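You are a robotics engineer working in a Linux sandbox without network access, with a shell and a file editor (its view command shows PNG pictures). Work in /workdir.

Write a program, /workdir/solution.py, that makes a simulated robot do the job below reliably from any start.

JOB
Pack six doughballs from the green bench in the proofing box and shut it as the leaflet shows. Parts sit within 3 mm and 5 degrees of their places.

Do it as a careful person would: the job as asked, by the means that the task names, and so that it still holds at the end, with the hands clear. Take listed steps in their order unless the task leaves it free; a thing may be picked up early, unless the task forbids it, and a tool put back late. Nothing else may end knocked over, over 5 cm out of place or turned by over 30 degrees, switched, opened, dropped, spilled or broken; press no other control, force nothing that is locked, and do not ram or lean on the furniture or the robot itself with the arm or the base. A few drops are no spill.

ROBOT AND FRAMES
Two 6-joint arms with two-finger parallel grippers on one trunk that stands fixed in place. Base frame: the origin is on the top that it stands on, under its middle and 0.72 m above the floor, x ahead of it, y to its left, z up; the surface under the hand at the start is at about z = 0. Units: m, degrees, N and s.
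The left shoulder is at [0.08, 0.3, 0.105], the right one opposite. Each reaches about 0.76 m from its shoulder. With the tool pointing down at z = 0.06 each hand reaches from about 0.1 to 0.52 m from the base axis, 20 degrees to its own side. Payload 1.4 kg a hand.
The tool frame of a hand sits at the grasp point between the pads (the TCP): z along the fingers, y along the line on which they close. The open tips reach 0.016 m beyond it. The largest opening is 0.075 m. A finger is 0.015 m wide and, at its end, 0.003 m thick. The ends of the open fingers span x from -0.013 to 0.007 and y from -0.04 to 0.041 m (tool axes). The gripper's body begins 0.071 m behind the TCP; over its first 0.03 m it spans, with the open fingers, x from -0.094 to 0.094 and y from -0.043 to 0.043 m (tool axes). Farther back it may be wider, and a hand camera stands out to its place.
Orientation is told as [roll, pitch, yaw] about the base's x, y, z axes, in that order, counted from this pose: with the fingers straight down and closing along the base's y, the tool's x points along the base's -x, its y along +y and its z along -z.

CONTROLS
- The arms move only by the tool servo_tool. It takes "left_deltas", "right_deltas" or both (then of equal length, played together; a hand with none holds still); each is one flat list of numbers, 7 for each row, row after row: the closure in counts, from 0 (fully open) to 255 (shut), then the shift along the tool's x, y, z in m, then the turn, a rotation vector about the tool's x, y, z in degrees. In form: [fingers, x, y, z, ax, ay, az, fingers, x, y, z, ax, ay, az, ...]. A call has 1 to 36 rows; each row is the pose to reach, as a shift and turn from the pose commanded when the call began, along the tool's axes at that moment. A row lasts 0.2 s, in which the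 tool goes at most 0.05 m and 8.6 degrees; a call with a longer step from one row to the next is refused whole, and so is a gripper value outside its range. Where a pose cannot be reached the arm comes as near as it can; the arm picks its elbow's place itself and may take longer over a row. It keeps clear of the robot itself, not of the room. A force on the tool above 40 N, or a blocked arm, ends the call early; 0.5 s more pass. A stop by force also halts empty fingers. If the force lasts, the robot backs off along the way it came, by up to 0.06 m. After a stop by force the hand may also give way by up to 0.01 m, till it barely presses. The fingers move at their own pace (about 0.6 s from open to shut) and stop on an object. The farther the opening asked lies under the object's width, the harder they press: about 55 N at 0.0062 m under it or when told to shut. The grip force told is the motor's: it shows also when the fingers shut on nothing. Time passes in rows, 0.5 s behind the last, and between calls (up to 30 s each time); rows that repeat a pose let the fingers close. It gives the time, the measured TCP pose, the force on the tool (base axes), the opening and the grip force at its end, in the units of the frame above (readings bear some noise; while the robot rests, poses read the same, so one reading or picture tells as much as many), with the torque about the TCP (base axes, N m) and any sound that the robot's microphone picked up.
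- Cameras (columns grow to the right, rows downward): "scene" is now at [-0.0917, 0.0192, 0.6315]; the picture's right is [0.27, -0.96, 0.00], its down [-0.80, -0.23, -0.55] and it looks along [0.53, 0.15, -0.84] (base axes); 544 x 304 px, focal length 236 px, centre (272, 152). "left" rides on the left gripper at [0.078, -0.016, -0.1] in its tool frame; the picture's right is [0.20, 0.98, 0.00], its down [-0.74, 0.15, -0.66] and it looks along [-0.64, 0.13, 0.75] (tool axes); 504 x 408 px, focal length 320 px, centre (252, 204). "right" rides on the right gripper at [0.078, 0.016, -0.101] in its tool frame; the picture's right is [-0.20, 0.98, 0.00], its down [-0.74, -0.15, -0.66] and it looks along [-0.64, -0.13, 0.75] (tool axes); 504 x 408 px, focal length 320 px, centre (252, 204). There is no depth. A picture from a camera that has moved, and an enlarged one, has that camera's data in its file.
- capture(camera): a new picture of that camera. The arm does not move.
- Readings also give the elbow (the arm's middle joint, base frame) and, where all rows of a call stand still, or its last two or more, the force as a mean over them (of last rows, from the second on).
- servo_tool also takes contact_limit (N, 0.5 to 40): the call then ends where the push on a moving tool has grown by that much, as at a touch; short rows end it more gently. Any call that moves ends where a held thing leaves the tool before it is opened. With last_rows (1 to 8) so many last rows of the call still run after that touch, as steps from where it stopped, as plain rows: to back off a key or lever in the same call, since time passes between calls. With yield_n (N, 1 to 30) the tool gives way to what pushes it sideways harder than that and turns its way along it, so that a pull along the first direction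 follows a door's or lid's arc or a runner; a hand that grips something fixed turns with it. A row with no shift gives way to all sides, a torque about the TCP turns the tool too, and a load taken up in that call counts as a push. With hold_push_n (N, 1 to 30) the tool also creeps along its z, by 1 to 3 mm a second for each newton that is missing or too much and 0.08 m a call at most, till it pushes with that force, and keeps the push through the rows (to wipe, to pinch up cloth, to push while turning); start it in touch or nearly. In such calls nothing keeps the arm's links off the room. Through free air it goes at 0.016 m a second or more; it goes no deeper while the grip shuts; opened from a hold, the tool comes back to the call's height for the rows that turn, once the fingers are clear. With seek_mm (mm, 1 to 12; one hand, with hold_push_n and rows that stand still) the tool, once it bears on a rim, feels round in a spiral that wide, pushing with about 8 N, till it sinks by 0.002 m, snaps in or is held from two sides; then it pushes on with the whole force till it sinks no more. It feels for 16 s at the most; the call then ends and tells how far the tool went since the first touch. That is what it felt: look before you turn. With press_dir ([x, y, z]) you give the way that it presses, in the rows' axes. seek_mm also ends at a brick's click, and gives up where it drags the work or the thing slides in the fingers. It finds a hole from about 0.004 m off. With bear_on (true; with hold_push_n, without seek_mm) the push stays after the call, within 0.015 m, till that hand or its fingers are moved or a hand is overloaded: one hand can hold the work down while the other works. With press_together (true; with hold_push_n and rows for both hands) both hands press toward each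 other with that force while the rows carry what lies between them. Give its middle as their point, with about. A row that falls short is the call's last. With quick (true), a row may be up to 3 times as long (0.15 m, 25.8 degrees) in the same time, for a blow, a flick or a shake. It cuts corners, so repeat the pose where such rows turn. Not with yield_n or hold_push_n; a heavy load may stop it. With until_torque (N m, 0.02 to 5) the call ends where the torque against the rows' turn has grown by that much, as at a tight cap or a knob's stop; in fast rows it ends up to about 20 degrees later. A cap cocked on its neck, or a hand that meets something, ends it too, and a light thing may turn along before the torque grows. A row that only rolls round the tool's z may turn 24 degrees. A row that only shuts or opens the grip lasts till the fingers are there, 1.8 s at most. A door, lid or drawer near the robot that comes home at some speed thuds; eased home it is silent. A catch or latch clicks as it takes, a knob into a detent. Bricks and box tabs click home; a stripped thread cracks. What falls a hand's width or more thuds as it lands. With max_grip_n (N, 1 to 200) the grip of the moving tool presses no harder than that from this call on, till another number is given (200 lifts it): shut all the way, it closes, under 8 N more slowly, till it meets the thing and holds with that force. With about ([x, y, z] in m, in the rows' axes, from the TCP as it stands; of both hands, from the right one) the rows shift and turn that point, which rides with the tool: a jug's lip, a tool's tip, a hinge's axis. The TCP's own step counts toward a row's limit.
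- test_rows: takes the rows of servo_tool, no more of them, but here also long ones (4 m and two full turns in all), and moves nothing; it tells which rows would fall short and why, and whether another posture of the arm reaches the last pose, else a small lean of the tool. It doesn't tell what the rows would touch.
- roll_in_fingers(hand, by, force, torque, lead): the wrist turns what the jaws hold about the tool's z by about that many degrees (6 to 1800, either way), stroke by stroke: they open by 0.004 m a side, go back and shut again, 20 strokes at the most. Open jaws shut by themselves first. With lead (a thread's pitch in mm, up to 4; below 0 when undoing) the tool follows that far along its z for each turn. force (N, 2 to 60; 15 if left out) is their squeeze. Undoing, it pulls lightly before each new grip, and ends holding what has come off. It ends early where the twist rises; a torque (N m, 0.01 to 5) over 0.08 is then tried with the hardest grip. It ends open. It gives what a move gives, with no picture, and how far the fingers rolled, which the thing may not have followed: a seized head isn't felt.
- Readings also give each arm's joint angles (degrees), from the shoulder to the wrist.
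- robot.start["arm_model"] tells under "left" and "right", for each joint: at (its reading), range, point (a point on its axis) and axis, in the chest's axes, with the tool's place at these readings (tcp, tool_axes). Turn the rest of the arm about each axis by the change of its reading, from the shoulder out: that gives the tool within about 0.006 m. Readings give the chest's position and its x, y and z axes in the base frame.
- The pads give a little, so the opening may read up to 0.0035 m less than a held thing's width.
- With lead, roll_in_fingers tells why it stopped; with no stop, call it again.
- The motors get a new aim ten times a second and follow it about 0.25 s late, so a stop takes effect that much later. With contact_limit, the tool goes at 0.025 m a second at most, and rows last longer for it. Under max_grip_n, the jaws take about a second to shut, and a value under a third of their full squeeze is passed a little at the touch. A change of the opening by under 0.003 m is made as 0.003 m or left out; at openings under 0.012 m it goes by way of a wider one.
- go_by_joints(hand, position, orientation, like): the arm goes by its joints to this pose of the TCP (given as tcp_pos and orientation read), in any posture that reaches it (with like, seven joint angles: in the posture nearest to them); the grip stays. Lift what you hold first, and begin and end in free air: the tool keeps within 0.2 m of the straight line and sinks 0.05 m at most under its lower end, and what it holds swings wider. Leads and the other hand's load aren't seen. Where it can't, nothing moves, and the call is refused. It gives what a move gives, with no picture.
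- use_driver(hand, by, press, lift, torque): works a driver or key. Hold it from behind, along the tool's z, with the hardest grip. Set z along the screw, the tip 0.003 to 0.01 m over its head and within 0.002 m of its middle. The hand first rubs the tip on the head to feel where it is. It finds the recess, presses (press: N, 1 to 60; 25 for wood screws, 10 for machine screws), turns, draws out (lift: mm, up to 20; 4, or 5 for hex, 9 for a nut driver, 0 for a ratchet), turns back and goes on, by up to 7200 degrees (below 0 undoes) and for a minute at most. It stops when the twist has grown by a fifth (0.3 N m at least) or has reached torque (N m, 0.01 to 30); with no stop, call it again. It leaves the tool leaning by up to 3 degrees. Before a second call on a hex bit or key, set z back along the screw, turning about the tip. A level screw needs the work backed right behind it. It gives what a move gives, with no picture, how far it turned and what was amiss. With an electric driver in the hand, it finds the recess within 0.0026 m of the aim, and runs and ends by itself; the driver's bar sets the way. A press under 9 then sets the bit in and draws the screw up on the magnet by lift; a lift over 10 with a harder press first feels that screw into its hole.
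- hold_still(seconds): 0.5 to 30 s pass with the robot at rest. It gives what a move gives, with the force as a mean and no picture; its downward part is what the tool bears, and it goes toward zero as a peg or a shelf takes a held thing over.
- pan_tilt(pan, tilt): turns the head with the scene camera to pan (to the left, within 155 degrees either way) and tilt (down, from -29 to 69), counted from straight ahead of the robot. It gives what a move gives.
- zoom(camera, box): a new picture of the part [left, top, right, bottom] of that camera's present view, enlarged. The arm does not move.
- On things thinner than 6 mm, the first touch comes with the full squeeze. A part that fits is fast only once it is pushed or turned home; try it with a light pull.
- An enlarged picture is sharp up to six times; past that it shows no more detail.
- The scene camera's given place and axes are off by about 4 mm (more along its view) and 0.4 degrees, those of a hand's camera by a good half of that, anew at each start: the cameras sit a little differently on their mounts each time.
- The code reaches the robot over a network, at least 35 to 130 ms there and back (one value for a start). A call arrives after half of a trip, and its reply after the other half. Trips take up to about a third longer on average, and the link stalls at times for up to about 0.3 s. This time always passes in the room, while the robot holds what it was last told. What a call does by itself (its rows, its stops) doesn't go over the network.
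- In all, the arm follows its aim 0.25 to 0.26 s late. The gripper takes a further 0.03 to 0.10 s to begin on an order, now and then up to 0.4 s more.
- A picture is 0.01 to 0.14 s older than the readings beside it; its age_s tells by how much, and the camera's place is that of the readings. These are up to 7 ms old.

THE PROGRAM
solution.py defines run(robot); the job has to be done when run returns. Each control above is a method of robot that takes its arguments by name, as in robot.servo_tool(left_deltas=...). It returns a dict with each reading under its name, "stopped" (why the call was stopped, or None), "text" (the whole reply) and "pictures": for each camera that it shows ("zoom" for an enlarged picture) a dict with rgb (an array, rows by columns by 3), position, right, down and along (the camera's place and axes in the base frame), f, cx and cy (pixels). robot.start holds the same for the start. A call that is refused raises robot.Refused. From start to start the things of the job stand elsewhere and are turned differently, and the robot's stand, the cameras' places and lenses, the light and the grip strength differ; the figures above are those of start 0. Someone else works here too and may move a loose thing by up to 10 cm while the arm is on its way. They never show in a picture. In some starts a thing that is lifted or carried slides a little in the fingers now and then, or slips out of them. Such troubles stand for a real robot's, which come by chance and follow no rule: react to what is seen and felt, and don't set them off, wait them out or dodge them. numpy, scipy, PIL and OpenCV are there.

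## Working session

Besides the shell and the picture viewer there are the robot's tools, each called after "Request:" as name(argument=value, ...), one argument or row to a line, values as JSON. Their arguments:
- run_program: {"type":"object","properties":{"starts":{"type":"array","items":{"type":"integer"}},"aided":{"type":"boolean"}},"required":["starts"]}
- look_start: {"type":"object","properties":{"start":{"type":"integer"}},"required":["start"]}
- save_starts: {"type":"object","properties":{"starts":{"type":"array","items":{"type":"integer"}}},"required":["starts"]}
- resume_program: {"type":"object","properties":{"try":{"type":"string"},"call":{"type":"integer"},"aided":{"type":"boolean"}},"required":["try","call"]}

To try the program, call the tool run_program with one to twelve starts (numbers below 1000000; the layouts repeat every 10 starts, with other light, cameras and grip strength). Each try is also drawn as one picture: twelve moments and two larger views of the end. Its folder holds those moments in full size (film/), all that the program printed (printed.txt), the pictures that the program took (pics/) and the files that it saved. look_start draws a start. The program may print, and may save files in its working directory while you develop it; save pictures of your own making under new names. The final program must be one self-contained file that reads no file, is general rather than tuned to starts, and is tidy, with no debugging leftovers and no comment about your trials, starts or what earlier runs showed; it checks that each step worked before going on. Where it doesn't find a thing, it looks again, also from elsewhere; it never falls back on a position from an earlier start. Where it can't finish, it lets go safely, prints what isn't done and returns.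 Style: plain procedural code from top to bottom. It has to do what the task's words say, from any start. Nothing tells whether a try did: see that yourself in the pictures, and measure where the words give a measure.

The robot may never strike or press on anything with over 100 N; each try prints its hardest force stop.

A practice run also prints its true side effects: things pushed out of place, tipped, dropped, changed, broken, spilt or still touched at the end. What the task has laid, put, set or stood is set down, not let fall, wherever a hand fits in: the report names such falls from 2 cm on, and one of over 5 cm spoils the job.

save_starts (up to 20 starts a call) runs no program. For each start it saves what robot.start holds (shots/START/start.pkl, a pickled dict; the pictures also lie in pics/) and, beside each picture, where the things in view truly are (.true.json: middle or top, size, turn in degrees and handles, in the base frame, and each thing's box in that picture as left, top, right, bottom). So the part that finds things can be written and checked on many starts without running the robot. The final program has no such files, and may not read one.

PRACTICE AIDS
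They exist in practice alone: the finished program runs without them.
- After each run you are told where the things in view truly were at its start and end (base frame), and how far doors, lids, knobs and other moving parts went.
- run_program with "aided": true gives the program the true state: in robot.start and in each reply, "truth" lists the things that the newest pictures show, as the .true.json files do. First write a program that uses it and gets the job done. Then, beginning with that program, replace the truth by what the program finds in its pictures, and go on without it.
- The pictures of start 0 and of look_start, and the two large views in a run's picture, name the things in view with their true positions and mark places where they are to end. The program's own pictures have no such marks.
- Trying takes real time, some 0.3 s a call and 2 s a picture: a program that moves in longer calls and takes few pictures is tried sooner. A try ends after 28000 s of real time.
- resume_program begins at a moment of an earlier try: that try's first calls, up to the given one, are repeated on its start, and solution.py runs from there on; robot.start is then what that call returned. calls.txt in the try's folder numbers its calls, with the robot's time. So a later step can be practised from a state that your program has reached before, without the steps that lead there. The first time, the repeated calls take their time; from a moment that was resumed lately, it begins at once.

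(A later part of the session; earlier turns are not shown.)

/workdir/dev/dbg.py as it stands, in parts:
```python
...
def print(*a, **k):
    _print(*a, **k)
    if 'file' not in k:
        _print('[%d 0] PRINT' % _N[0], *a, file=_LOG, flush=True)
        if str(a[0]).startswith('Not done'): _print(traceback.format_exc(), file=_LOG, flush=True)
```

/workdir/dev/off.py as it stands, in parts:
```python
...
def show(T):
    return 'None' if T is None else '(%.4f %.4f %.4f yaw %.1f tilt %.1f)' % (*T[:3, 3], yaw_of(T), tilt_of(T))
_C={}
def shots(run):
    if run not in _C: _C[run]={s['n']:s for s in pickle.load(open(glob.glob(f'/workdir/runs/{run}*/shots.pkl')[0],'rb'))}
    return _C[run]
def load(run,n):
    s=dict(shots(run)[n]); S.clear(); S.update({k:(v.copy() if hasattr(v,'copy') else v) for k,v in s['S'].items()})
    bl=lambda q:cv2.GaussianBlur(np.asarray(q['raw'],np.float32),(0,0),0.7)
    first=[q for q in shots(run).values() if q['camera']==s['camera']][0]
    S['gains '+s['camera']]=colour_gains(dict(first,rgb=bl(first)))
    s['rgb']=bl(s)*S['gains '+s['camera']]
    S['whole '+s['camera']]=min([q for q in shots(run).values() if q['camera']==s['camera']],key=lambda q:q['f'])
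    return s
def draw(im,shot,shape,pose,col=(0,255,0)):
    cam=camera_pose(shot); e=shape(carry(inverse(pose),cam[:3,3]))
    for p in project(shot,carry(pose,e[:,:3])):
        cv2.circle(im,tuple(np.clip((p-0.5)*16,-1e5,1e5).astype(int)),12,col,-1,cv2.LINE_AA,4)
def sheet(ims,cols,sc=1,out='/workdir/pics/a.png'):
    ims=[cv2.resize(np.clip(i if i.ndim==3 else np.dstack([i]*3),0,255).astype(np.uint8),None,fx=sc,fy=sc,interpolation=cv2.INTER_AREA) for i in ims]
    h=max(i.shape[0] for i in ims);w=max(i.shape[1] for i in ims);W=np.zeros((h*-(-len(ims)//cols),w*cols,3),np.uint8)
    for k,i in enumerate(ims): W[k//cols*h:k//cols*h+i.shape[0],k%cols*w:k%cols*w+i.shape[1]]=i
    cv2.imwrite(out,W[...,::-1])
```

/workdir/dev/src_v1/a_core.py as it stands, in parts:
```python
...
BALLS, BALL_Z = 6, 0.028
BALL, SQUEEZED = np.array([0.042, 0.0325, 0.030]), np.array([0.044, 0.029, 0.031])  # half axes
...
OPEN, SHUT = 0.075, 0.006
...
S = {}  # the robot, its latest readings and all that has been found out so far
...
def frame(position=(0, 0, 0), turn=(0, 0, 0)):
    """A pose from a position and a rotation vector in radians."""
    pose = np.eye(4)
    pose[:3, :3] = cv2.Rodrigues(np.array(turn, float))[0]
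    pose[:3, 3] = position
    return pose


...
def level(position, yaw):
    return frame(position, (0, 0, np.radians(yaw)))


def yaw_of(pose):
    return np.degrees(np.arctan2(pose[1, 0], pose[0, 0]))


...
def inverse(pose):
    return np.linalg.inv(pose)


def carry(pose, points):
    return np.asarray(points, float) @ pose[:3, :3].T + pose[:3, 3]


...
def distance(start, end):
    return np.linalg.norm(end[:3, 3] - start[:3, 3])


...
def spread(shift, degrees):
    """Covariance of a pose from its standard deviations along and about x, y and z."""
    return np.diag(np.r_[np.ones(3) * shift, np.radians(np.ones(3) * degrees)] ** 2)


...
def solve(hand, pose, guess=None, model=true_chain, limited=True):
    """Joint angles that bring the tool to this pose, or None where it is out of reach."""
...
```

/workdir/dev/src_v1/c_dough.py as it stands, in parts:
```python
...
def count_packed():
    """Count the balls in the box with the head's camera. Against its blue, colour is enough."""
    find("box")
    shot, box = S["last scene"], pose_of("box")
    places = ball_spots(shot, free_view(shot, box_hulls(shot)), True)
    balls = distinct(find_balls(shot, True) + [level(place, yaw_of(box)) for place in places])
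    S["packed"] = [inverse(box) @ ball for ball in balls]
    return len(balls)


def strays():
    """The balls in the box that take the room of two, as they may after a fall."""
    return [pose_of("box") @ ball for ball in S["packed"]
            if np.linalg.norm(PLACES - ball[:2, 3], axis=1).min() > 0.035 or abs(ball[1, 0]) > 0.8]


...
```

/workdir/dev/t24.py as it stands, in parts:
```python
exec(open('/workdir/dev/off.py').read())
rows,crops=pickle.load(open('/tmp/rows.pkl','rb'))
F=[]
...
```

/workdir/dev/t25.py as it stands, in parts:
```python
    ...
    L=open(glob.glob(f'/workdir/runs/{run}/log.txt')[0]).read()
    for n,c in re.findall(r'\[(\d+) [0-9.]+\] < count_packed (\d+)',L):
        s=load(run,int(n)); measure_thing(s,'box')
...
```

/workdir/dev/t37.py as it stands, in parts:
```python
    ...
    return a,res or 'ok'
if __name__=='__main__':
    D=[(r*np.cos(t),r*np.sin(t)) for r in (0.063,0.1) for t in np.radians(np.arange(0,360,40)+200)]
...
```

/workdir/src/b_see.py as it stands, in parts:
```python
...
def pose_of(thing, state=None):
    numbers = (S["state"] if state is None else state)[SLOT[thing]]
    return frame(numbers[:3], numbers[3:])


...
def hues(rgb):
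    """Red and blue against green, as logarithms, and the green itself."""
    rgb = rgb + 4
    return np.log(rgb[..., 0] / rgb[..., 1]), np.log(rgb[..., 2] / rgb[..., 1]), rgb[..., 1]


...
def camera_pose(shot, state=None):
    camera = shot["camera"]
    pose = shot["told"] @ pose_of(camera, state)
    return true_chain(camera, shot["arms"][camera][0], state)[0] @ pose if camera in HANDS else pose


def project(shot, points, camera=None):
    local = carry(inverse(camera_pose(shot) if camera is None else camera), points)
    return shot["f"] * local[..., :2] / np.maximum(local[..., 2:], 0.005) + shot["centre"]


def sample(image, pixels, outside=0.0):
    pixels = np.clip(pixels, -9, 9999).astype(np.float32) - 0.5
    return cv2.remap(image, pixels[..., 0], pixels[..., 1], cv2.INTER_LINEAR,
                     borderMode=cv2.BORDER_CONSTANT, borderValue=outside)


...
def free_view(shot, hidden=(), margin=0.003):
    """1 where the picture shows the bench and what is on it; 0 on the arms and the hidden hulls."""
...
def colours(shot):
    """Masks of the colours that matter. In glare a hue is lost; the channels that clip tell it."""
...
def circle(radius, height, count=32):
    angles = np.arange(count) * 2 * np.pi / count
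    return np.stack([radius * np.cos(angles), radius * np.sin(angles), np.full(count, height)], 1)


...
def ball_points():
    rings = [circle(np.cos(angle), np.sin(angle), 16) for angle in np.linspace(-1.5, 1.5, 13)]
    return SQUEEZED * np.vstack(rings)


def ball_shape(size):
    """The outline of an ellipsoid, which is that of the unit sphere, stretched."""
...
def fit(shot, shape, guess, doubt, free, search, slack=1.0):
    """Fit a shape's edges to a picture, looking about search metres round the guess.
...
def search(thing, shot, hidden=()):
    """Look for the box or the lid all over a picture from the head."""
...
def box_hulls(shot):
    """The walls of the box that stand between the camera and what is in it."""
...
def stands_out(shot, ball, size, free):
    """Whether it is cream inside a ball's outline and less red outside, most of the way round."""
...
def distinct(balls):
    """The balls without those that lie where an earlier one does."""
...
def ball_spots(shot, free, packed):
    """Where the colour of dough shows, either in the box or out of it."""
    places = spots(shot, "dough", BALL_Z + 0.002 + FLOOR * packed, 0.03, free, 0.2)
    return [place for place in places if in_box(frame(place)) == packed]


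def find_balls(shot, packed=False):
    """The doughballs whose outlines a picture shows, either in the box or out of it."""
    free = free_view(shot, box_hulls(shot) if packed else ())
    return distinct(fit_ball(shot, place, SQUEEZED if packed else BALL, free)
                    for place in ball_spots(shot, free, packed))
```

Request:
run_program(
  starts=[4422,4533,4644],
)

```text
start 4422: the program ran to its end; ended at 218 s after 133 calls; force stops 0; side effects: none; picture: runs/049_start4422/film.png
truly, at the start (base frame, m): doughball middle [0.209, 0.512, 0.028]; proofing box top [0.387, 0.156, 0.004], turned -90.0 degrees; doughball middle [0.307, 0.624, 0.028]; doughball middle [0.307, 0.398, 0.028]; doughball middle [0.209, 0.399, 0.028]; doughball middle [0.209, 0.624, 0.028]; proofing box middle [0.387, 0.156, 0.045], turned -90.0 degrees; proofing box lid middle [0.377, -0.205, 0.019], turned -77.0 degrees; vent bung middle [0.167, 0.099, 0.029], turned -174.0 degrees; locking peg middle [0.153, 0.228, 0.027], turned -174.0 degrees; locking peg middle [0.16, 0.163, 0.027], turned -174.0 degrees; proofing leaflet middle [0.522, 0.538, 0.133], turned -91.0 degrees; red towel middle [0.299, -0.548, 0.022], its own corners [[0.256, -0.653, 0.026], [0.387, -0.613, 0.003], [0.309, -0.586, 0.06], [0.2, -0.44, 0.003]], 19% lying open; peg block middle [0.16, 0.163, 0.013], turned -174.0 degrees
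truly, at the end (base frame, m): doughball middle [0.442, 0.077, 0.032]; doughball middle [0.442, 0.158, 0.032]; doughball middle [0.439, 0.238, 0.032]; doughball middle [0.337, 0.076, 0.033]; doughball middle [0.335, 0.159, 0.032]; doughball middle [0.334, 0.236, 0.032]; proofing box middle [0.387, 0.156, 0.045], turned -90.0 degrees; proofing box lid middle [0.377, -0.205, 0.019], turned -77.0 degrees; vent bung middle [0.167, 0.099, 0.029], turned -174.0 degrees; locking peg middle [0.153, 0.228, 0.027], turned -174.0 degrees; locking peg middle [0.16, 0.163, 0.027], turned -174.0 degrees; red towel middle [0.299, -0.548, 0.022], its own corners [[0.256, -0.653, 0.026], [0.387, -0.613, 0.003], [0.309, -0.586, 0.06], [0.2, -0.44, 0.003]], 19% lying open; peg block middle [0.16, 0.163, 0.013], turned -174.0 degrees; proofing leaflet middle [0.522, 0.538, 0.133], turned -91.0 degrees; fire grate middle [0.243, 0.852, 0.018], turned 0.0 degrees
trying again, as a doughball is not where it was
trying again, as a doughball is not where it was
Done: six doughballs are in the box; lid, pegs and bung are home.

start 4533: the program ran to its end; ended at 188 s after 117 calls; force stops 0; side effects: none; picture: runs/049_start4533/film.png
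truly, at the start (base frame, m): doughball middle [0.209, 0.512, 0.028]; proofing box top [0.404, 0.157, 0.004], turned -91.0 degrees; doughball middle [0.209, 0.624, 0.028]; doughball middle [0.307, 0.624, 0.028]; doughball middle [0.307, 0.51, 0.027]; doughball middle [0.307, 0.398, 0.028]; proofing box middle [0.404, 0.157, 0.045], turned -91.0 degrees; proofing box lid middle [0.375, -0.169, 0.019], turned -91.0 degrees; vent bung middle [0.146, 0.035, 0.029], turned 170.0 degrees; locking peg middle [0.169, 0.163, 0.027], turned 170.0 degrees; locking peg middle [0.158, 0.099, 0.027], turned 170.0 degrees; proofing leaflet middle [0.56, 0.536, 0.133], turned -89.0 degrees; red towel middle [0.299, -0.548, 0.022], its own corners [[0.256, -0.653, 0.026], [0.387, -0.613, 0.003], [0.309, -0.586, 0.06], [0.2, -0.44, 0.003]], 19% lying open; peg block middle [0.158, 0.099, 0.013], turned 170.0 degrees
truly, at the end (base frame, m): doughball middle [0.457, 0.077, 0.032]; doughball middle [0.46, 0.157, 0.032]; doughball middle [0.46, 0.237, 0.032]; doughball middle [0.352, 0.079, 0.033]; doughball middle [0.352, 0.162, 0.032]; doughball middle [0.353, 0.238, 0.032]; proofing box middle [0.404, 0.157, 0.045], turned -91.0 degrees; proofing box lid middle [0.375, -0.169, 0.019], turned -91.0 degrees; vent bung middle [0.146, 0.035, 0.029], turned 170.0 degrees; locking peg middle [0.169, 0.163, 0.027], turned 170.0 degrees; locking peg middle [0.158, 0.099, 0.027], turned 170.0 degrees; red towel middle [0.299, -0.548, 0.022], its own corners [[0.256, -0.653, 0.026], [0.387, -0.613, 0.003], [0.309, -0.586, 0.06], [0.2, -0.44, 0.003]], 19% lying open; proofing leaflet middle [0.56, 0.536, 0.133], turned -89.0 degrees; peg block middle [0.158, 0.099, 0.013], turned 170.0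 degrees; fire grate middle [0.243, 0.852, 0.018], turned 0.0 degrees
Done: six doughballs are in the box; lid, pegs and bung are home.

start 4644: the program ran to its end; ended at 182 s after 120 calls; force stops 0; side effects: none; picture: runs/049_start4644/film.png
truly, at the start (base frame, m): doughball middle [0.307, 0.398, 0.028]; proofing box top [0.397, 0.151, 0.004], turned -90.0 degrees; doughball middle [0.307, 0.624, 0.028]; doughball middle [0.209, 0.399, 0.028]; doughball middle [0.209, 0.512, 0.028]; doughball middle [0.209, 0.624, 0.028]; proofing box middle [0.397, 0.151, 0.045], turned -90.0 degrees; proofing box lid middle [0.336, -0.215, 0.019], turned -79.0 degrees; vent bung middle [0.175, 0.061, 0.029], turned -160.0 degrees; locking peg middle [0.132, 0.184, 0.027], turned -160.0 degrees; locking peg middle [0.154, 0.123, 0.027], turned -160.0 degrees; proofing leaflet middle [0.532, 0.54, 0.133], turned -91.0 degrees; red towel middle [0.299, -0.548, 0.022], its own corners [[0.256, -0.653, 0.026], [0.387, -0.613, 0.003], [0.309, -0.586, 0.06], [0.2, -0.44, 0.003]], 19% lying open; peg block middle [0.154, 0.123, 0.013], turned -160.0 degrees
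truly, at the end (base frame, m): doughball middle [0.454, 0.071, 0.032]; doughball middle [0.453, 0.152, 0.032]; doughball middle [0.449, 0.232, 0.032]; doughball middle [0.348, 0.072, 0.032]; doughball middle [0.346, 0.152, 0.032]; doughball middle [0.344, 0.231, 0.032]; proofing box middle [0.397, 0.151, 0.045], turned -90.0 degrees; proofing box lid middle [0.336, -0.215, 0.019], turned -79.0 degrees; vent bung middle [0.175, 0.061, 0.029], turned -160.0 degrees; locking peg middle [0.132, 0.184, 0.027], turned -160.0 degrees; locking peg middle [0.154, 0.123, 0.027], turned -160.0 degrees; red towel middle [0.299, -0.548, 0.022], its own corners [[0.256, -0.653, 0.026], [0.387, -0.613, 0.003], [0.309, -0.586, 0.06], [0.2, -0.44, 0.003]], 19% lying open; proofing leaflet middle [0.532, 0.54, 0.133], turned -91.0 degrees; peg block middle [0.154, 0.123, 0.013], turned -160.0 degrees; fire grate middle [0.243, 0.852, 0.018], turned 0.0 degrees
Done: six doughballs are in the box; lid, pegs and bung are home.
```

```bash
cd /workdir && cp dev/good_v2.py solution.py; for R in runs/049*; do echo $R; grep -E "> pick_ball|RAISED|> search_balls" $R/log.txt | cut -c1-90; done
```

```text
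runs/049_start4422
[12 8.3] > pick_ball (0.3029 0.3997 0.0305 yaw 85.2 tilt 0.3)
[30 40.2] > pick_ball (0.2072 0.3965 0.0296 yaw 82.3 tilt 0.0)
[47 69.9] > pick_ball (0.3037 0.5095 0.0313 yaw 70.7 tilt 0.3)
[65 100.8] > pick_ball (0.2082 0.5093 0.0318 yaw 85.7 tilt 0.5)
[81 129.1] > pick_ball (0.3940 0.0720 0.0340 yaw 0.3 tilt 0.0)
[83 134.2] < pick_ball RAISED Trouble('a doughball is not where it was')
[88 140.7] > pick_ball (0.3940 0.0720 0.0340 yaw 0.2 tilt 0.0)
[90 145.9] < pick_ball RAISED Trouble('a doughball is not where it was')
[95 152.4] > pick_ball (0.3071 0.6268 0.0304 yaw 58.9 tilt 0.6)
[116 187.1] > pick_ball (0.2111 0.6248 0.0345 yaw 104.2 tilt 0.2)
runs/049_start4533
[12 6.9] > pick_ball (0.3041 0.4034 0.0305 yaw 83.2 tilt 0.3)
[29 36.2] > pick_ball (0.2138 0.3989 0.0320 yaw 97.8 tilt 0.6)
[46 65.7] > pick_ball (0.3019 0.5092 0.0307 yaw 82.5 tilt 0.2)
[64 96.7] > pick_ball (0.2114 0.5087 0.0336 yaw 99.7 tilt 0.5)
[82 127.4] > pick_ball (0.3018 0.6149 0.0375 yaw 78.5 tilt 1.0)
[99 156.6] > pick_ball (0.2118 0.6220 0.0348 yaw 101.3 tilt 0.4)
runs/049_start4644
[12 7.1] > pick_ball (0.3033 0.4017 0.0306 yaw 80.9 tilt 0.5)
[31 37.8] > pick_ball (0.2051 0.3945 0.0298 yaw 82.3 tilt 0.0)
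[48 65.5] > pick_ball (0.3007 0.5054 0.0319 yaw 74.2 tilt 0.3)
[67 95.6] > pick_ball (0.2058 0.5061 0.0316 yaw 84.9 tilt 0.7)
[87 125.4] > pick_ball (0.3007 0.6113 0.0358 yaw 84.5 tilt 0.9)
[104 154.3] > pick_ball (0.2096 0.6206 0.0352 yaw 102.6 tilt 0.3)
```

```bash
cd /workdir && cat > dev/t53.py <<'P'
exec(open('/workdir/dev/off.py').read())
R='049_start4422'; ims=[]
for n,s in shots(R).items():
    if n in (80,87,115,132) : 
        print(n,s['camera'],s['f'])
for n in [n for n,s in shots(R).items() if s['camera']=='scene' and 78<=n<=82]:
    s=load(R,n); free=free_view(s,box_hulls(s)); im=np.clip(s['rgb'],0,255).astype(np.uint8).copy()
    P=ball_spots(s,free,True); print(n,[p.round(3).tolist() for p in P]); B=find_balls(s,True); print([show(b) for b in B])
    for p in P: cv2.circle(im,tuple(project(s,p).astype(int)),3,(255,0,0),-1)
    for b in B: draw(im,s,ball_shape(SQUEEZED),b)
    ims+=[im,255*colours(s)['dough']*(0.5+0.5*free)]
sheet(ims,2,1.3)
P
python3 dev/t53.py
```

```text
80 scene 639.0
87 scene 639.0
115 scene 639.0
132 scene 639.0
80 [[0.448, 0.078, 0.034], [0.448, 0.246, 0.034], [0.34, 0.078, 0.034], [0.442, 0.156, 0.034], [0.394, 0.072, 0.034]]
['(0.4420 0.0778 0.0347 yaw 10.3 tilt 0.3)', '(0.4388 0.2363 0.0341 yaw 17.7 tilt 0.4)', '(0.3345 0.0771 0.0349 yaw -1.6 tilt 0.2)', '(0.4375 0.1592 0.0348 yaw -8.4 tilt 0.7)']
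```

View /workdir/pics/a.png

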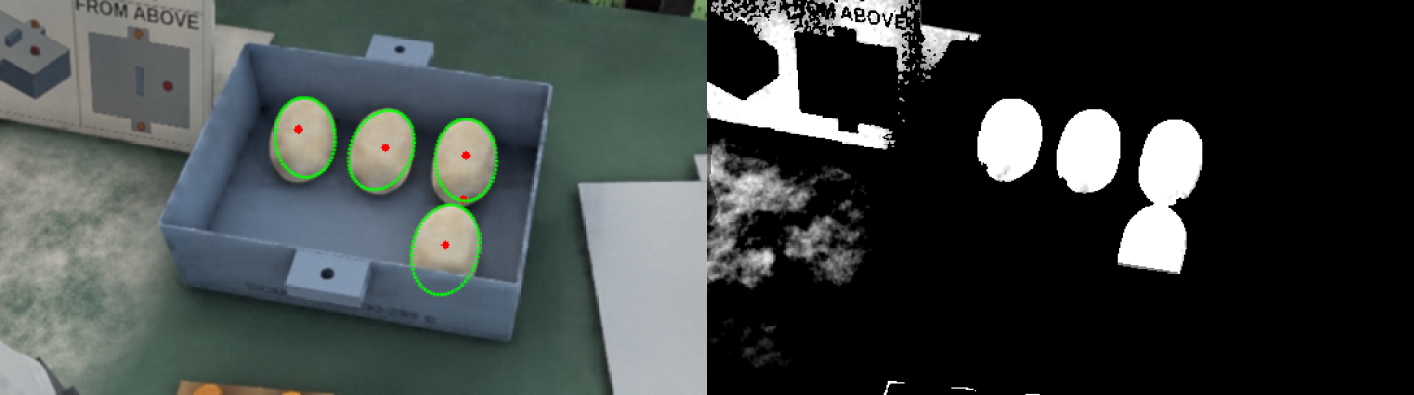

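```bash
cd /workdir && python3 - <<'P'
def rep(f,a,b):
    s=open(f).read(); assert s.count(a)==1,(f,a,s.count(a)); open(f,'w').write(s.replace(a,b))
C='src/c_dough.py'
rep(C,'''    """Count the balls in the box with the head's camera. Against its blue, colour is enough."""
    find("box")
    shot, box = S["last scene"], pose_of("box")
    places = ball_spots(shot, free_view(shot, box_hulls(shot)), True)
    balls = distinct(find_balls(shot, True) + [level(place, yaw_of(box)) for place in places])
''','''    """Count the balls in the box: by their outlines, then by the colour that these leave over."""
    find("box")
    shot, box = S["last scene"], pose_of("box")
    balls = find_balls(shot, True)
    for _ in range(BALLS - len(balls)):
        hidden = box_hulls(shot) + [carry(ball, ball_points()) for ball in balls]
        places = ball_spots(shot, free_view(shot, hidden), True)
        balls = distinct(balls + [level(place, yaw_of(box)) for place in places])[:len(balls) + 1]
''')
P
cat > dev/t54.py <<'P'
exec(open('/workdir/dev/off.py').read())
import re,os
from multiprocessing import Pool
cv2.setNumThreads(1)
def find(*a): pass
def one(f):
    R=f.split('/')[-2]; out=[]; tot=0; unfit=0
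    if not os.path.exists(f.replace('log.txt','shots.pkl')): return R,0,0,[]
    placed=0
    for l in open(f):
        if '< place_ball None' in l: placed+=1
        if '< count_packed' in l and 'RAISED' not in l:
            n=int(l[1:].split()[0])
            try: s=load(R,n)
            except Exception as e: continue
            if s['camera']!='scene': continue
            S['last scene']=s
            try: c=count_packed()
            except Exception as e: out.append(repr(e)); break
            old=len(distinct(find_balls(s,True)+[frame(p) for p in ball_spots(s,free_view(s,box_hulls(s)),True)]))
            tot+=1; unfit+=c-len(find_balls(s,True))
            if c!=placed or old!=placed or strays(): out.append((n,'placed',placed,'new',c,'old',old,'strays',len(strays())))
    _C.clear()
    return R,tot,unfit,out
if __name__=='__main__':
    T=U=0
    with Pool(6) as p:
        for R,t,u,o in p.imap(one,sorted(glob.glob('/workdir/runs/0[2-9]*/log.txt'))):
            T+=t;U+=u
            if o: print(R,o)
    print(T,'counts',U,'by colour only')
P
python3 dev/t54.py 2>&1 | cut -c1-260
```

```text
040_start1119 [(102, 'placed', 4, 'new', 4, 'old', 5, 'strays', 0), (107, 'placed', 4, 'new', 4, 'old', 5, 'strays', 0), (112, 'placed', 4, 'new', 4, 'old', 5, 'strays', 0), (117, 'placed', 4, 'new', 4, 'old', 5, 'strays', 0)]
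041_start1062 [(112, 'placed', 4, 'new', 4, 'old', 5, 'strays', 0)]
049_start4422 [(80, 'placed', 4, 'new', 4, 'old', 5, 'strays', 0), (87, 'placed', 4, 'new', 4, 'old', 5, 'strays', 0), (132, 'placed', 6, 'new', 6, 'old', 7, 'strays', 0)]
195 counts 0 by colour only
```

```bash
cd /workdir && python3 - <<'P'
import glob,os
for R in ('048_start4533','048_start4644'):
    pics={int(os.path.basename(f)[:3]):os.path.basename(f)[4:-4] for f in glob.glob(f'runs/{R}/pics/*.png')}
    L=open(f'runs/{R}/calls.txt').read().strip().split('\n')
    s=''
    for i,l in enumerate(L[:190],1):
        s+= ('L' if 'servo' in l else (f'<{i}>' if pics.get(i)=='left' else 'z' if pics.get(i)=='zoom' else 's'))
    print(R,s)
P
```

```text
048_start4533 s<2>ssz<6>Lz<9>LszLsLLLLLLssLLLLLssLsLLLLLLssLLLLLs<46>LsLsLLLLLLs<58>Ls<61>LLLLLLLL<70>zL<73>LsLLLLLLLLLz<86>LLLLLssLsLLLssLsLLLssLsLLL<113>sLsLLLz<121>L<123>LLLLLLL<131>sLLLLLs<139>LsLLL<145>sLsLLLLLLLLLzsLLLLLL<166>sLsssL<173>sL<176>sLLLLLLLssLzsL
048_start4644 s<2>ssz<6>Lz<9>LszLsLLLLLLLssLLLLLLLssLsLLLLL<40>sLLLLLL<48>zLsLLLLLLL<59>sLLLLLssLsLLLLLLLssLLLLL<84>sLsLLLssL<94>LLLssLsLLLs<106>LsLzLLLLLLLz<119>LLLLLszLsLLLLLLLLssLLLLLssLsssL<151>sLssLLLLLLs<163>LssLsLLzLLLzzLzsLzsLLLLLssL
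```

```bash
cd /workdir && ls runs/048_start4533/pics | grep png | sed 's/.png//' | awk -F_ '$1>=85 && $1<=200' | tr '\n' ' '; python3 - <<'P'
import glob,os,cv2,numpy as np
fs=[f for f in sorted(glob.glob('runs/048_start4533/pics/*_left.png')) if 112<=int(os.path.basename(f)[:3])<=175][:15]
ims=[]
for f in fs:
    im=cv2.resize(cv2.imread(f),(252,204)); cv2.putText(im,os.path.basename(f)[:3],(4,16),0,0.55,(0,0,255),2); ims.append(im)
while len(ims)%5: ims.append(np.zeros_like(ims[0]))
cv2.imwrite('pics/a.png',np.vstack([np.hstack(ims[i:i+5]) for i in range(0,len(ims),5)]))
P
```

```text
085_zoom 086_left 089_left 091_left 104_left 105_zoom 112_zoom 113_left 115_left 120_zoom 121_left 123_left 128_zoom 129_left 131_left 136_zoom 137_left 139_left 144_zoom 145_left 147_left 157_left 158_zoom 165_zoom 166_left 168_left 172_zoom 173_left 176_left 187_left 188_zoom 196_zoom 197_left 199_scene 200_zoom 
```

View /workdir/pics/a.png

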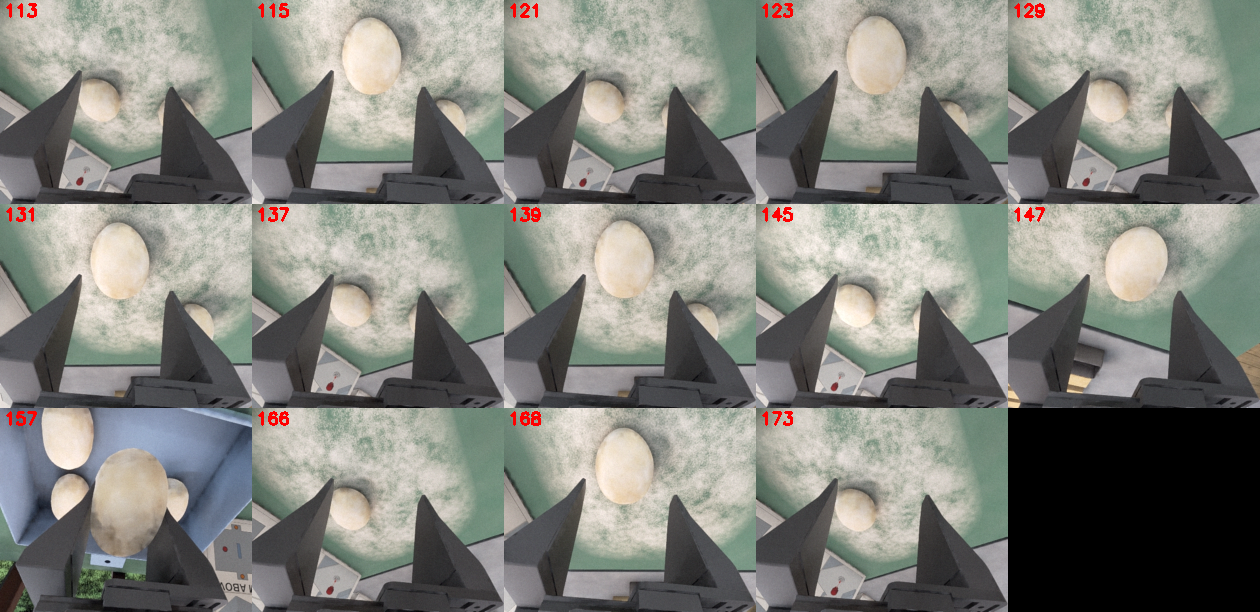

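```bash
cd /workdir && cat > dev/pic.py <<'P'
exec(open('/workdir/dev/off.py').read())
def from_file(path,like):
    j=json.load(open(path+'.json')); j=j.get('camera',j) if isinstance(j.get('camera'),dict) else j
    told=frame(j['position']); told[:3,:3]=Rotation.from_matrix(np.array([j['right'],j['down'],j['along']]).T).as_matrix()
    ang=solve('left',told@inverse(like['told']),None,chain,False)
    raw=cv2.imread(path+'.png')[...,::-1].copy()
    return dict(like,raw=raw,rgb=cv2.GaussianBlur(np.float32(raw),(0,0),0.7)*S['gains left'],arms=dict(like['arms'],left=(ang,OPEN)))
def explain(s,im):
    free=free_view(s); P=ball_spots(s,free,False)
    for p in P:
        cv2.circle(im,tuple(project(s,p).astype(int)),4,(255,0,0),-1)
        if np.linalg.norm(project(s,p)-(240,115))>110: continue
        print('  spot',p.round(3))
        slack=max(0.8,0.0017*s['f']/distance(camera_pose(s),frame(p)))
        for yaw in (0,45,90,135):
            r=fit(s,ball_shape(BALL),level(p,yaw),spread([0.015,0.015,0.004],[2,2,40]),free,0.012,slack)
            b=r['pose']; outline=ball_shape(BALL)(carry(inverse(b),camera_pose(s)[:3,3]))[:,:3]
            rings=project(s,carry(b,[0.8*outline,1.2*outline]))
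            red,blue,_=hues(sample(s['rgb'],rings)[:,(sample(free,rings)>0.99).all(0)])
            print('    ',show(b),r['count'],round(r['share'],2),'warm %.3f step %.3f'%(np.percentile(red[0]-blue[0],20),np.percentile(red[0]-red[1],35)))
            draw(im,s,ball_shape(BALL),b)
P
cat > dev/t55.py <<'P'
exec(open('/workdir/dev/pic.py').read())
like=load('049_start4533',84); print(like['camera'],S['gains left'])
ims=[]
for n in (115,139,168):
    s=from_file(f'/workdir/runs/048_start4533/pics/{n}_left',like); im=np.clip(s['rgb'],0,255).astype(np.uint8).copy()
    print(n,[show(b) for b in find_balls(s)]); explain(s,im); ims+=[im,255*colours(s)['dough']]
sheet(ims[0::2]+ims[1::2],3,0.8)
P
python3 dev/t55.py
```

```text
left [0.9436 1.     1.0035]
115 []
  spot [0.31  0.528 0.03 ]
     (0.3155 0.5184 0.0298 yaw 22.9 tilt 0.1) 36 0.67 warm 0.039 step 0.016
     (0.3086 0.5116 0.0271 yaw 86.1 tilt 0.1) 54 0.9 warm 0.048 step 0.026
     (0.3086 0.5113 0.0274 yaw 87.3 tilt 0.1) 51 0.85 warm 0.050 step 0.027
     (0.3089 0.5095 0.0293 yaw 91.5 tilt 0.1) 50 0.83 warm 0.053 step 0.027
139 []
  spot [0.31  0.528 0.03 ]
     (0.3167 0.5193 0.0303 yaw 16.7 tilt 0.0) 28 0.52 warm 0.041 step 0.012
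     (0.3085 0.5112 0.0281 yaw 88.3 tilt 0.2) 54 0.9 warm 0.058 step 0.031
     (0.3088 0.5102 0.0294 yaw 90.9 tilt 0.0) 55 0.92 warm 0.057 step 0.030
     (0.3089 0.5101 0.0295 yaw 91.7 tilt 0.0) 50 0.83 warm 0.057 step 0.031
168 []
  spot [0.31  0.528 0.03 ]
     (0.3175 0.5195 0.0305 yaw 15.1 tilt 0.0) 30 0.58 warm 0.034 step 0.007
     (0.3085 0.5116 0.0277 yaw 88.0 tilt 0.3) 56 0.93 warm 0.059 step 0.031
     (0.3085 0.5114 0.0277 yaw 88.5 tilt 0.3) 56 0.93 warm 0.059 step 0.027
     (0.3085 0.5114 0.0277 yaw 89.0 tilt 0.3) 57 0.95 warm 0.059 step 0.030
```

View /workdir/pics/a.png

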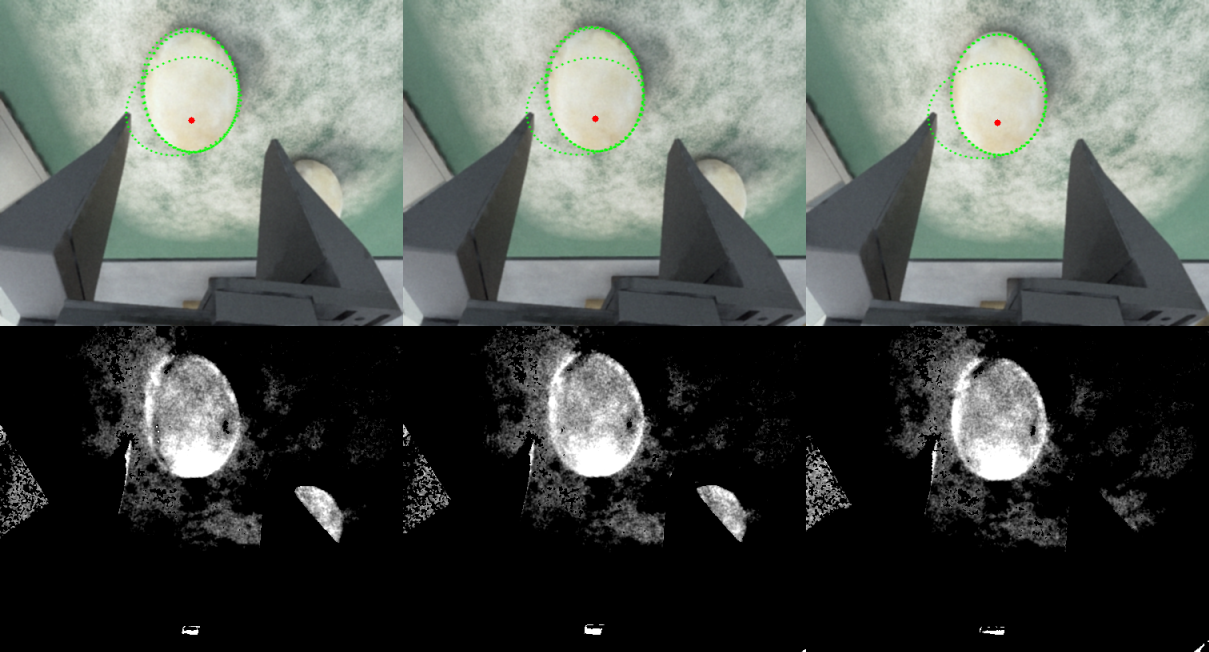

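```bash
cd /workdir && cat > dev/t56.py <<'P'
exec(open('/workdir/dev/pic.py').read())
import re,os
from multiprocessing import Pool
cv2.setNumThreads(1)
GRID=np.array([(x,y) for x in (.209,.307) for y in (.398,.511,.624)])
def feats(s,there,tag):
    free=free_view(s); rows=[]
    soft=cv2.blur(s['rgb'],(5,5)); m=np.float32(colours(s)['dough'])
    P=ball_spots(s,free,False)
    # also seed at every grid place, so that misses of the mask and flour patches get features
    seeds=[(p,1) for p in P]+[(np.r_[g+(0.004,0.006),0.03],0) for g in GRID]
    for p,spot in seeds:
        slack=max(0.8,0.0017*s['f']/distance(camera_pose(s),frame(p)))
        fs=[fit(s,ball_shape(BALL),level(p,yaw),spread([0.015,0.015,0.004],[2,2,40]),free,0.012,slack) for yaw in (0,45,90,135)]
        for rank,r in enumerate(sorted(fs,key=lambda r:-r['count'])):
            b=r['pose']
            if not(r['count']>20 and r['share']>0.5 and distance(b,frame(p))<0.03): continue
            outline=ball_shape(BALL)(carry(inverse(b),camera_pose(s)[:3,3]))[:,:3]
            rings=project(s,carry(b,[0.8*outline,1.2*outline,0.5*outline]))
            ok=(sample(free,rings)>0.99).all(0)
            if ok.sum()<18: continue
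            red,blue,light=hues(sample(s['rgb'],rings)[:,ok])
            d=np.linalg.norm(GRID-b[:2,3],axis=1); i=d.argmin()
            lab=1 if (d[i]<0.017 and there[i]) else (-1 if (d[i]<0.045 and there[i]) else 0)
            rows.append(dict(tag=tag,cam=s['camera'],spot=spot,rank=rank,lab=lab,xy=b[:2,3],dist=distance(camera_pose(s),b),share=r['share'],count=r['count'],red=red,blue=blue,light=light,mask=sample(m,rings)[2,ok].mean(),old=stands_out(s,b,BALL,free)))
    return rows
def one(f):
    R=f.split('/')[-2]; rows=[]
    if not os.path.exists(f.replace('log.txt','shots.pkl')): return rows
    txt=open(f).read()
    if '< place_ball None' not in txt: return rows
    there=np.ones(6,bool); last=None
    for l in txt.split('\n'):
        m=re.search(r'> ball_grasp \(([-0-9.]+) ([-0-9.]+)',l)
        if m: last=np.array(m.groups(),float)
        if '< pick_ball None' in l and last is not None:
            d=np.linalg.norm(GRID-last,axis=1)
            if d.min()>0.02: break
            there[d.argmin()]=False
        if '< note_balls' in l:
            n=int(l[1:].split()[0])
            try: s=load(R,n)
            except Exception as e: continue
            rows+=feats(s,there,(R,n))
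    _C.clear(); return rows
if __name__=='__main__':
    with Pool(8) as p: rows=sum(p.map(one,sorted(glob.glob('/workdir/runs/0[1-9]*/log.txt')),1),[])
    like=load('049_start4533',84)
    for n in (115,123,131,139,168):
        rows+=feats(from_file(f'/workdir/runs/048_start4533/pics/{n}_left',like),np.ones(6,bool),('048_start4533',n))
    pickle.dump(rows,open('/tmp/rows.pkl','wb')); print(len(rows),len({r['tag'][0] for r in rows}))
P
time python3 dev/t56.py; cat > dev/t57.py <<'P'
import pickle,numpy as np
np.set_printoptions(precision=3,suppress=True,linewidth=200)
rows=pickle.load(open('/tmp/rows.pkl','rb'))
pc=np.percentile
def F(r):
    red,blue,light=r['red'],r['blue'],r['light']; w=red-blue
    return dict(share=r['share'],count=r['count'],warm=pc(w[0],20),step=pc(red[0]-red[1],35),wstep=pc(w[0]-w[1],35),bstep=pc(blue[1]-blue[0],35),red=np.median(red[0]),blue=np.median(blue[0]),lstep=pc(np.log(light[0]/light[1]),35),mask=r['mask'])
T=[r for r in rows if r['lab']==1 and r['rank']==0]; N=[r for r in rows if r['lab']==0]
print(len(T),len(N),'old misses',sum(not r['old'] for r in T),'old false',sum(r['old'] for r in N))
for k in F(T[0]):
    print(k.ljust(6),'true',pc([F(r)[k] for r in T],[0,1,5,50,95,100]),'false',pc([F(r)[k] for r in N],[0,50,90,99,100]))
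P
python3 dev/t57.py
```

```text
9686 35
2123 1846 old misses 56 old false 240
share  true [0.55  0.717 0.783 0.979 1.    1.   ] false [0.509 0.571 0.71  0.927 1.   ]
count  true [21. 24. 29. 53. 60. 60.] false [21. 30. 36. 51. 60.]
warm   true [-0.012  0.048  0.073  0.121  0.167  0.199] false [-0.088  0.022  0.093  0.168  0.437]
step   true [-0.008  0.016  0.036  0.079  0.111  0.133] false [-0.076 -0.006  0.076  0.105  0.12 ]
wstep  true [-0.005  0.02   0.044  0.11   0.151  0.18 ] false [-0.054 -0.003  0.114  0.156  0.185]
bstep  true [-0.049 -0.034 -0.022  0.019  0.052  0.065] false [-0.025 -0.003  0.018  0.046  0.057]
red    true [-0.053  0.004  0.015  0.043  0.063  0.075] false [-0.125 -0.032  0.048  0.064  0.2  ]
blue   true [-0.164 -0.15  -0.141 -0.114 -0.077 -0.054] false [-0.266 -0.074 -0.058 -0.045 -0.025]
lstep  true [-0.215  0.002  0.137  0.257  0.359  0.54 ] false [-0.167 -0.014  0.157  0.266  0.355]
mask   true [0.033 0.665 0.86  1.    1.    1.   ] false [0.    0.167 1.    1.    1.   ]
real	2m29.139s
user	4m2.961s
sys	0m5.267s
```

```bash
cd /workdir && cat >> dev/t57.py <<'P'
from collections import Counter
print('false accepted',Counter((r['tag'][0][:13],r['cam']) for r in N if r['old']).most_common(12))
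print('true missed',Counter((r['tag'][0][:13],r['cam']) for r in T if not r['old']).most_common(20))
P
python3 dev/t57.py | tail -2
```

```text
false accepted [(('040_start1119', 'left'), 147), (('017_start17', 'scene'), 24), (('017_start15', 'left'), 20), (('017_start17', 'left'), 19), (('016_start11', 'left'), 8), (('016_start12', 'left'), 8), (('010_start1', 'left'), 7), (('017_start19', 'left'), 7)]
true missed [(('048_start4533', 'left'), 20), (('049_start4533', 'left'), 17), (('028_start15', 'left'), 2), (('028_start19', 'left'), 2), (('040_start1119', 'left'), 2), (('045_start1041', 'left'), 2), (('016_start13', 'left'), 1), (('017_start15', 'left'), 1), (('017_start16', 'left'), 1), (('017_start18', 'left'), 1), (('017_start19', 'left'), 1), (('017_start20', 'left'), 1), (('028_start11', 'left'), 1), (('029_start27', 'left'), 1), (('029_start31', 'left'), 1), (('040_start1077', 'left'), 1), (('049_start4644', 'left'), 1)]
```

```bash
cd /workdir && cat > dev/t58.py <<'P'
exec(open('/workdir/dev/t57.py').read().split('T=[r')[0])
from collections import Counter
print(Counter(tuple(r['xy'].round(2).tolist()) for r in rows if r['lab']==0 and r['old'] and r['tag'][0].startswith('040_start1119')).most_common(5))
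good=[r for r in rows if r['tag'][0]>'028' and not r['tag'][0].startswith('040_start1119')]
T=[r for r in good if r['lab']==1 and r['rank']==0]; N=[r for r in good if r['lab']==0]
print(len(T),len(N),'spot-seeded false',sum(r['spot'] for r in N),'old misses',sum(not r['old'] for r in T),'old false',sum(r['old'] for r in N))
for k in F(T[0]):
    print(k.ljust(6),'true',pc([F(r)[k] for r in T],[0,1,5,50,100]),'false',pc([F(r)[k] for r in N],[0,50,90,99,100]))
import cv2
def plot(kx,ky,xr,yr):
    im=np.full((420,420,3),255,np.uint8)
    for rs,c in ((N,(0,0,255)),(T,(0,140,0))):
        for r in rs:
            f=F(r); cv2.circle(im,(int((f[kx]-xr[0])/(xr[1]-xr[0])*420),int(420-(f[ky]-yr[0])/(yr[1]-yr[0])*420)),2,c,-1)
    cv2.putText(im,f'x {kx} {xr} y {ky} {yr}',(3,14),0,0.45,(0,0,0),1); cv2.rectangle(im,(0,0),(419,419),(0,0,0)); return im
cv2.imwrite('/workdir/pics/a.png',np.hstack([plot('warm','step',(-.1,.2),(-.05,.15)),plot('share','step',(.5,1.02),(-.05,.15)),plot('lstep','step',(-.25,.45),(-.05,.15))]))
P
python3 dev/t58.py
```

```text
[((0.21, 0.63), 95), ((0.2, 0.63), 14), ((0.22, 0.64), 14), ((0.2, 0.62), 10), ((0.21, 0.64), 7)]
1390 708 spot-seeded false 0 old misses 48 old false 0
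share  true [0.55  0.705 0.767 0.979 1.   ] false [0.509 0.567 0.667 0.744 0.788]
count  true [21.   23.89 29.   53.   60.  ] false [21. 29. 35. 38. 40.]
warm   true [-0.012  0.028  0.066  0.113  0.199] false [-0.088  0.015  0.037  0.051  0.063]
step   true [-0.008  0.013  0.032  0.078  0.131] false [-0.076 -0.01   0.01   0.02   0.026]
wstep  true [-0.005  0.014  0.04   0.105  0.177] false [-0.05  -0.005  0.006  0.011  0.014]
bstep  true [-0.049 -0.038 -0.023  0.015  0.065] false [-0.024 -0.005  0.006  0.013  0.015]
red    true [-0.053 -0.002  0.012  0.039  0.074] false [-0.125 -0.036 -0.021 -0.011 -0.003]
blue   true [-0.164 -0.152 -0.141 -0.11  -0.054] false [-0.103 -0.068 -0.052 -0.047 -0.043]
lstep  true [-0.215  0.006  0.135  0.251  0.464] false [-0.145 -0.019  0.03   0.05   0.071]
mask   true [0.033 0.576 0.801 0.999 1.   ] false [0.    0.132 0.25  0.371 0.469]
```

View /workdir/pics/a.png

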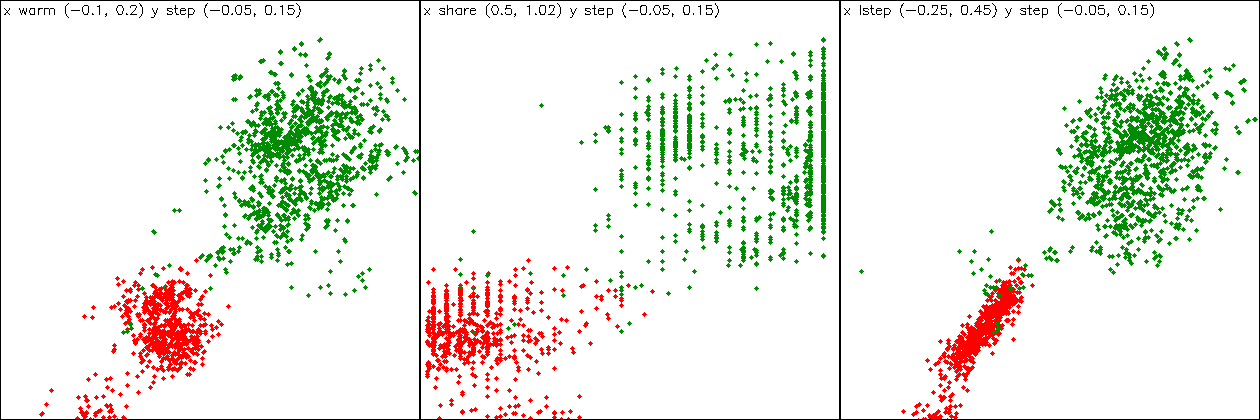

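```bash
cd /workdir && cat > dev/t59.py <<'P'
exec(open('/workdir/dev/t57.py').read().split('T=[r')[0])
GRID=np.array([(x,y) for x in (.209,.307) for y in (.398,.511,.624)])
good=[r for r in rows if r['tag'][0]>'028' and not r['tag'][0].startswith('040_start1119')]
best={}
for r in good:
    if r['lab']==1:
        k=(r['tag'],np.linalg.norm(GRID-r['xy'],axis=1).argmin()); best.setdefault(k,[]).append(r)
N=[F(r) for r in good if r['lab']==0]
for name,f in dict(old=lambda f:f['warm']+2*f['step'], a=lambda f:f['warm']+2*f['step']+f['lstep'], b=lambda f:f['warm']+2*f['step']+0.5*f['lstep']+0.3*f['share'],
    c=lambda f:2*f['warm']+4*f['step']+f['lstep']+0.5*f['share'],d=lambda f:3*f['warm']+6*f['step']+2*f['lstep']+f['share']).items():
    t=sorted((max(f(F(r)) for r in rs),k[0][0][:13],k[0][1]) for k,rs in best.items()); n=np.sort([f(x) for x in N])
    print(name,'false top',n[-4:],'sd',n.std().round(3),'true low',[(round(a,3),b[4:],c) for a,b,c in t[:9]])
runs={}
for r in good:
    if r['lab']==1 and r['rank']==0 and r['dist']<0.21 and r['cam']=='left': runs.setdefault(r['tag'][0],[]).append((np.median(r['red'][0]),np.median(r['red'][1]),np.median(r['blue'][0])))
for v,k in sorted((np.min(v,0).round(3).tolist()[:2]+[np.max(v,0).round(3).tolist()[2]],k) for k,v in runs.items())[:6]: print(k,v)
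P
python3 dev/t59.py
```

```text
old false top [0.073 0.073 0.088 0.091] sd 0.061 true low [(np.float32(-0.025), 'start4533', 123), (np.float32(-0.019), 'start4533', 139), (np.float32(0.002), 'start4533', 115), (np.float32(0.003), 'start4533', 131), (np.float32(0.007), 'start4533', 168), (np.float32(0.043), 'start4533', 123), (np.float32(0.043), 'start4533', 139), (np.float32(0.05), 'start4533', 168), (np.float32(0.051), 'start4533', 115)]
a false top [0.126 0.129 0.139 0.145] sd 0.102 true low [(np.float32(-0.037), 'start27', 14), (np.float32(-0.014), 'start4533', 123), (np.float32(-0.004), 'start4533', 139), (np.float32(0.028), 'start4533', 168), (np.float32(0.048), 'start4533', 131), (np.float32(0.051), 'start4533', 115), (np.float32(0.087), 'start4533', 123), (np.float32(0.104), 'start4533', 168), (np.float32(0.106), 'start4533', 139)]
b false top [0.302 0.302 0.303 0.305] sd 0.078 true low [(np.float32(0.172), 'start4533', 139), (np.float32(0.178), 'start4533', 131), (np.float32(0.187), 'start4533', 168), (np.float32(0.205), 'start4533', 123), (np.float32(0.219), 'start4533', 115), (np.float32(0.23), 'start4533', 123), (np.float32(0.24), 'start4533', 139), (np.float32(0.242), 'start4533', 168), (np.float32(0.26), 'start4533', 115)]
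c false top [0.527 0.53  0.542 0.547] sd 0.156 true low [(np.float32(0.283), 'start4533', 139), (np.float32(0.305), 'start4533', 131), (np.float32(0.318), 'start4533', 168), (np.float32(0.336), 'start4533', 123), (np.float32(0.363), 'start4533', 115), (np.float32(0.405), 'start4533', 123), (np.float32(0.425), 'start4533', 139), (np.float32(0.429), 'start4533', 168), (np.float32(0.461), 'start4533', 115)]
d false top [0.995 0.996 1.    1.003] sd 0.254 true low [(np.float32(0.584), 'start4533', 139), (np.float32(0.608), 'start4533', 131), (np.float32(0.629), 'start4533', 168), (np.float32(0.697), 'start4533', 123), (np.float32(0.74), 'start4533', 115), (np.float32(0.767), 'start4533', 123), (np.float32(0.806), 'start4533', 139), (np.float32(0.808), 'start4533', 168), (np.float32(0.872), 'start4533', 115)]
048_start4533 [-0.05299999937415123, -0.061000000685453415, -0.05400000140070915]
049_start4533 [0.004000000189989805, -0.11100000143051147, -0.07800000160932541]
041_start1062 [0.010999999940395355, -0.10700000077486038, -0.09300000220537186]
029_start24 [0.012000000104308128, -0.11100000143051147, -0.10000000149011612]
049_start4644 [0.013000000268220901, -0.10100000351667404, -0.10000000149011612]
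041_start1077 [0.017999999225139618, -0.11599999666213989, -0.07199999690055847]
```

```bash
cd /workdir && sed -i "s/^best={}/for r in good:\n    if r['tag'][0][:3]=='048' and r['lab']==1 and np.linalg.norm(r['xy']-(.307,.511))>.03 and r['xy'][1]<.6: r['lab']=0\nbest={}/; s/(round(a,3),b\[4:\],c)/(round(float(a),2),b[9:],c)/; /^runs={}/,\$d" dev/t59.py && python3 dev/t59.py
```

```text
old false top [0.073 0.073 0.088 0.091] sd 0.06 true low [(0.04, '4533', 123), (0.04, '4533', 139), (0.05, '4533', 168), (0.05, '4533', 115), (0.06, '4533', 131), (0.07, '4533', 46), (0.09, '4533', 31), (0.09, '4533', 29), (0.1, '4533', 14)]
a false top [0.126 0.129 0.139 0.145] sd 0.101 true low [(-0.04, '27', 14), (0.09, '4533', 123), (0.1, '4533', 168), (0.11, '4533', 139), (0.12, '4533', 131), (0.12, '4533', 115), (0.12, '4533', 31), (0.14, '1077', 53), (0.14, '4533', 14)]
b false top [0.302 0.302 0.303 0.305] sd 0.077 true low [(0.23, '4533', 123), (0.24, '4533', 139), (0.24, '4533', 168), (0.26, '4533', 115), (0.29, '4533', 131), (0.32, '27', 14), (0.35, '15', 33), (0.37, '4533', 31), (0.38, '1077', 53)]
c false top [0.527 0.53  0.542 0.547] sd 0.155 true low [(0.41, '4533', 123), (0.42, '4533', 139), (0.43, '4533', 168), (0.46, '4533', 115), (0.5, '4533', 131), (0.56, '27', 14), (0.63, '15', 33), (0.65, '4533', 31), (0.69, '1077', 53)]
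d false top [0.995 0.996 1.    1.003] sd 0.252 true low [(0.77, '4533', 123), (0.81, '4533', 139), (0.81, '4533', 168), (0.87, '4533', 115), (0.95, '27', 14), (0.96, '4533', 131), (1.13, '15', 33), (1.21, '4533', 14), (1.22, '4533', 31)]
```

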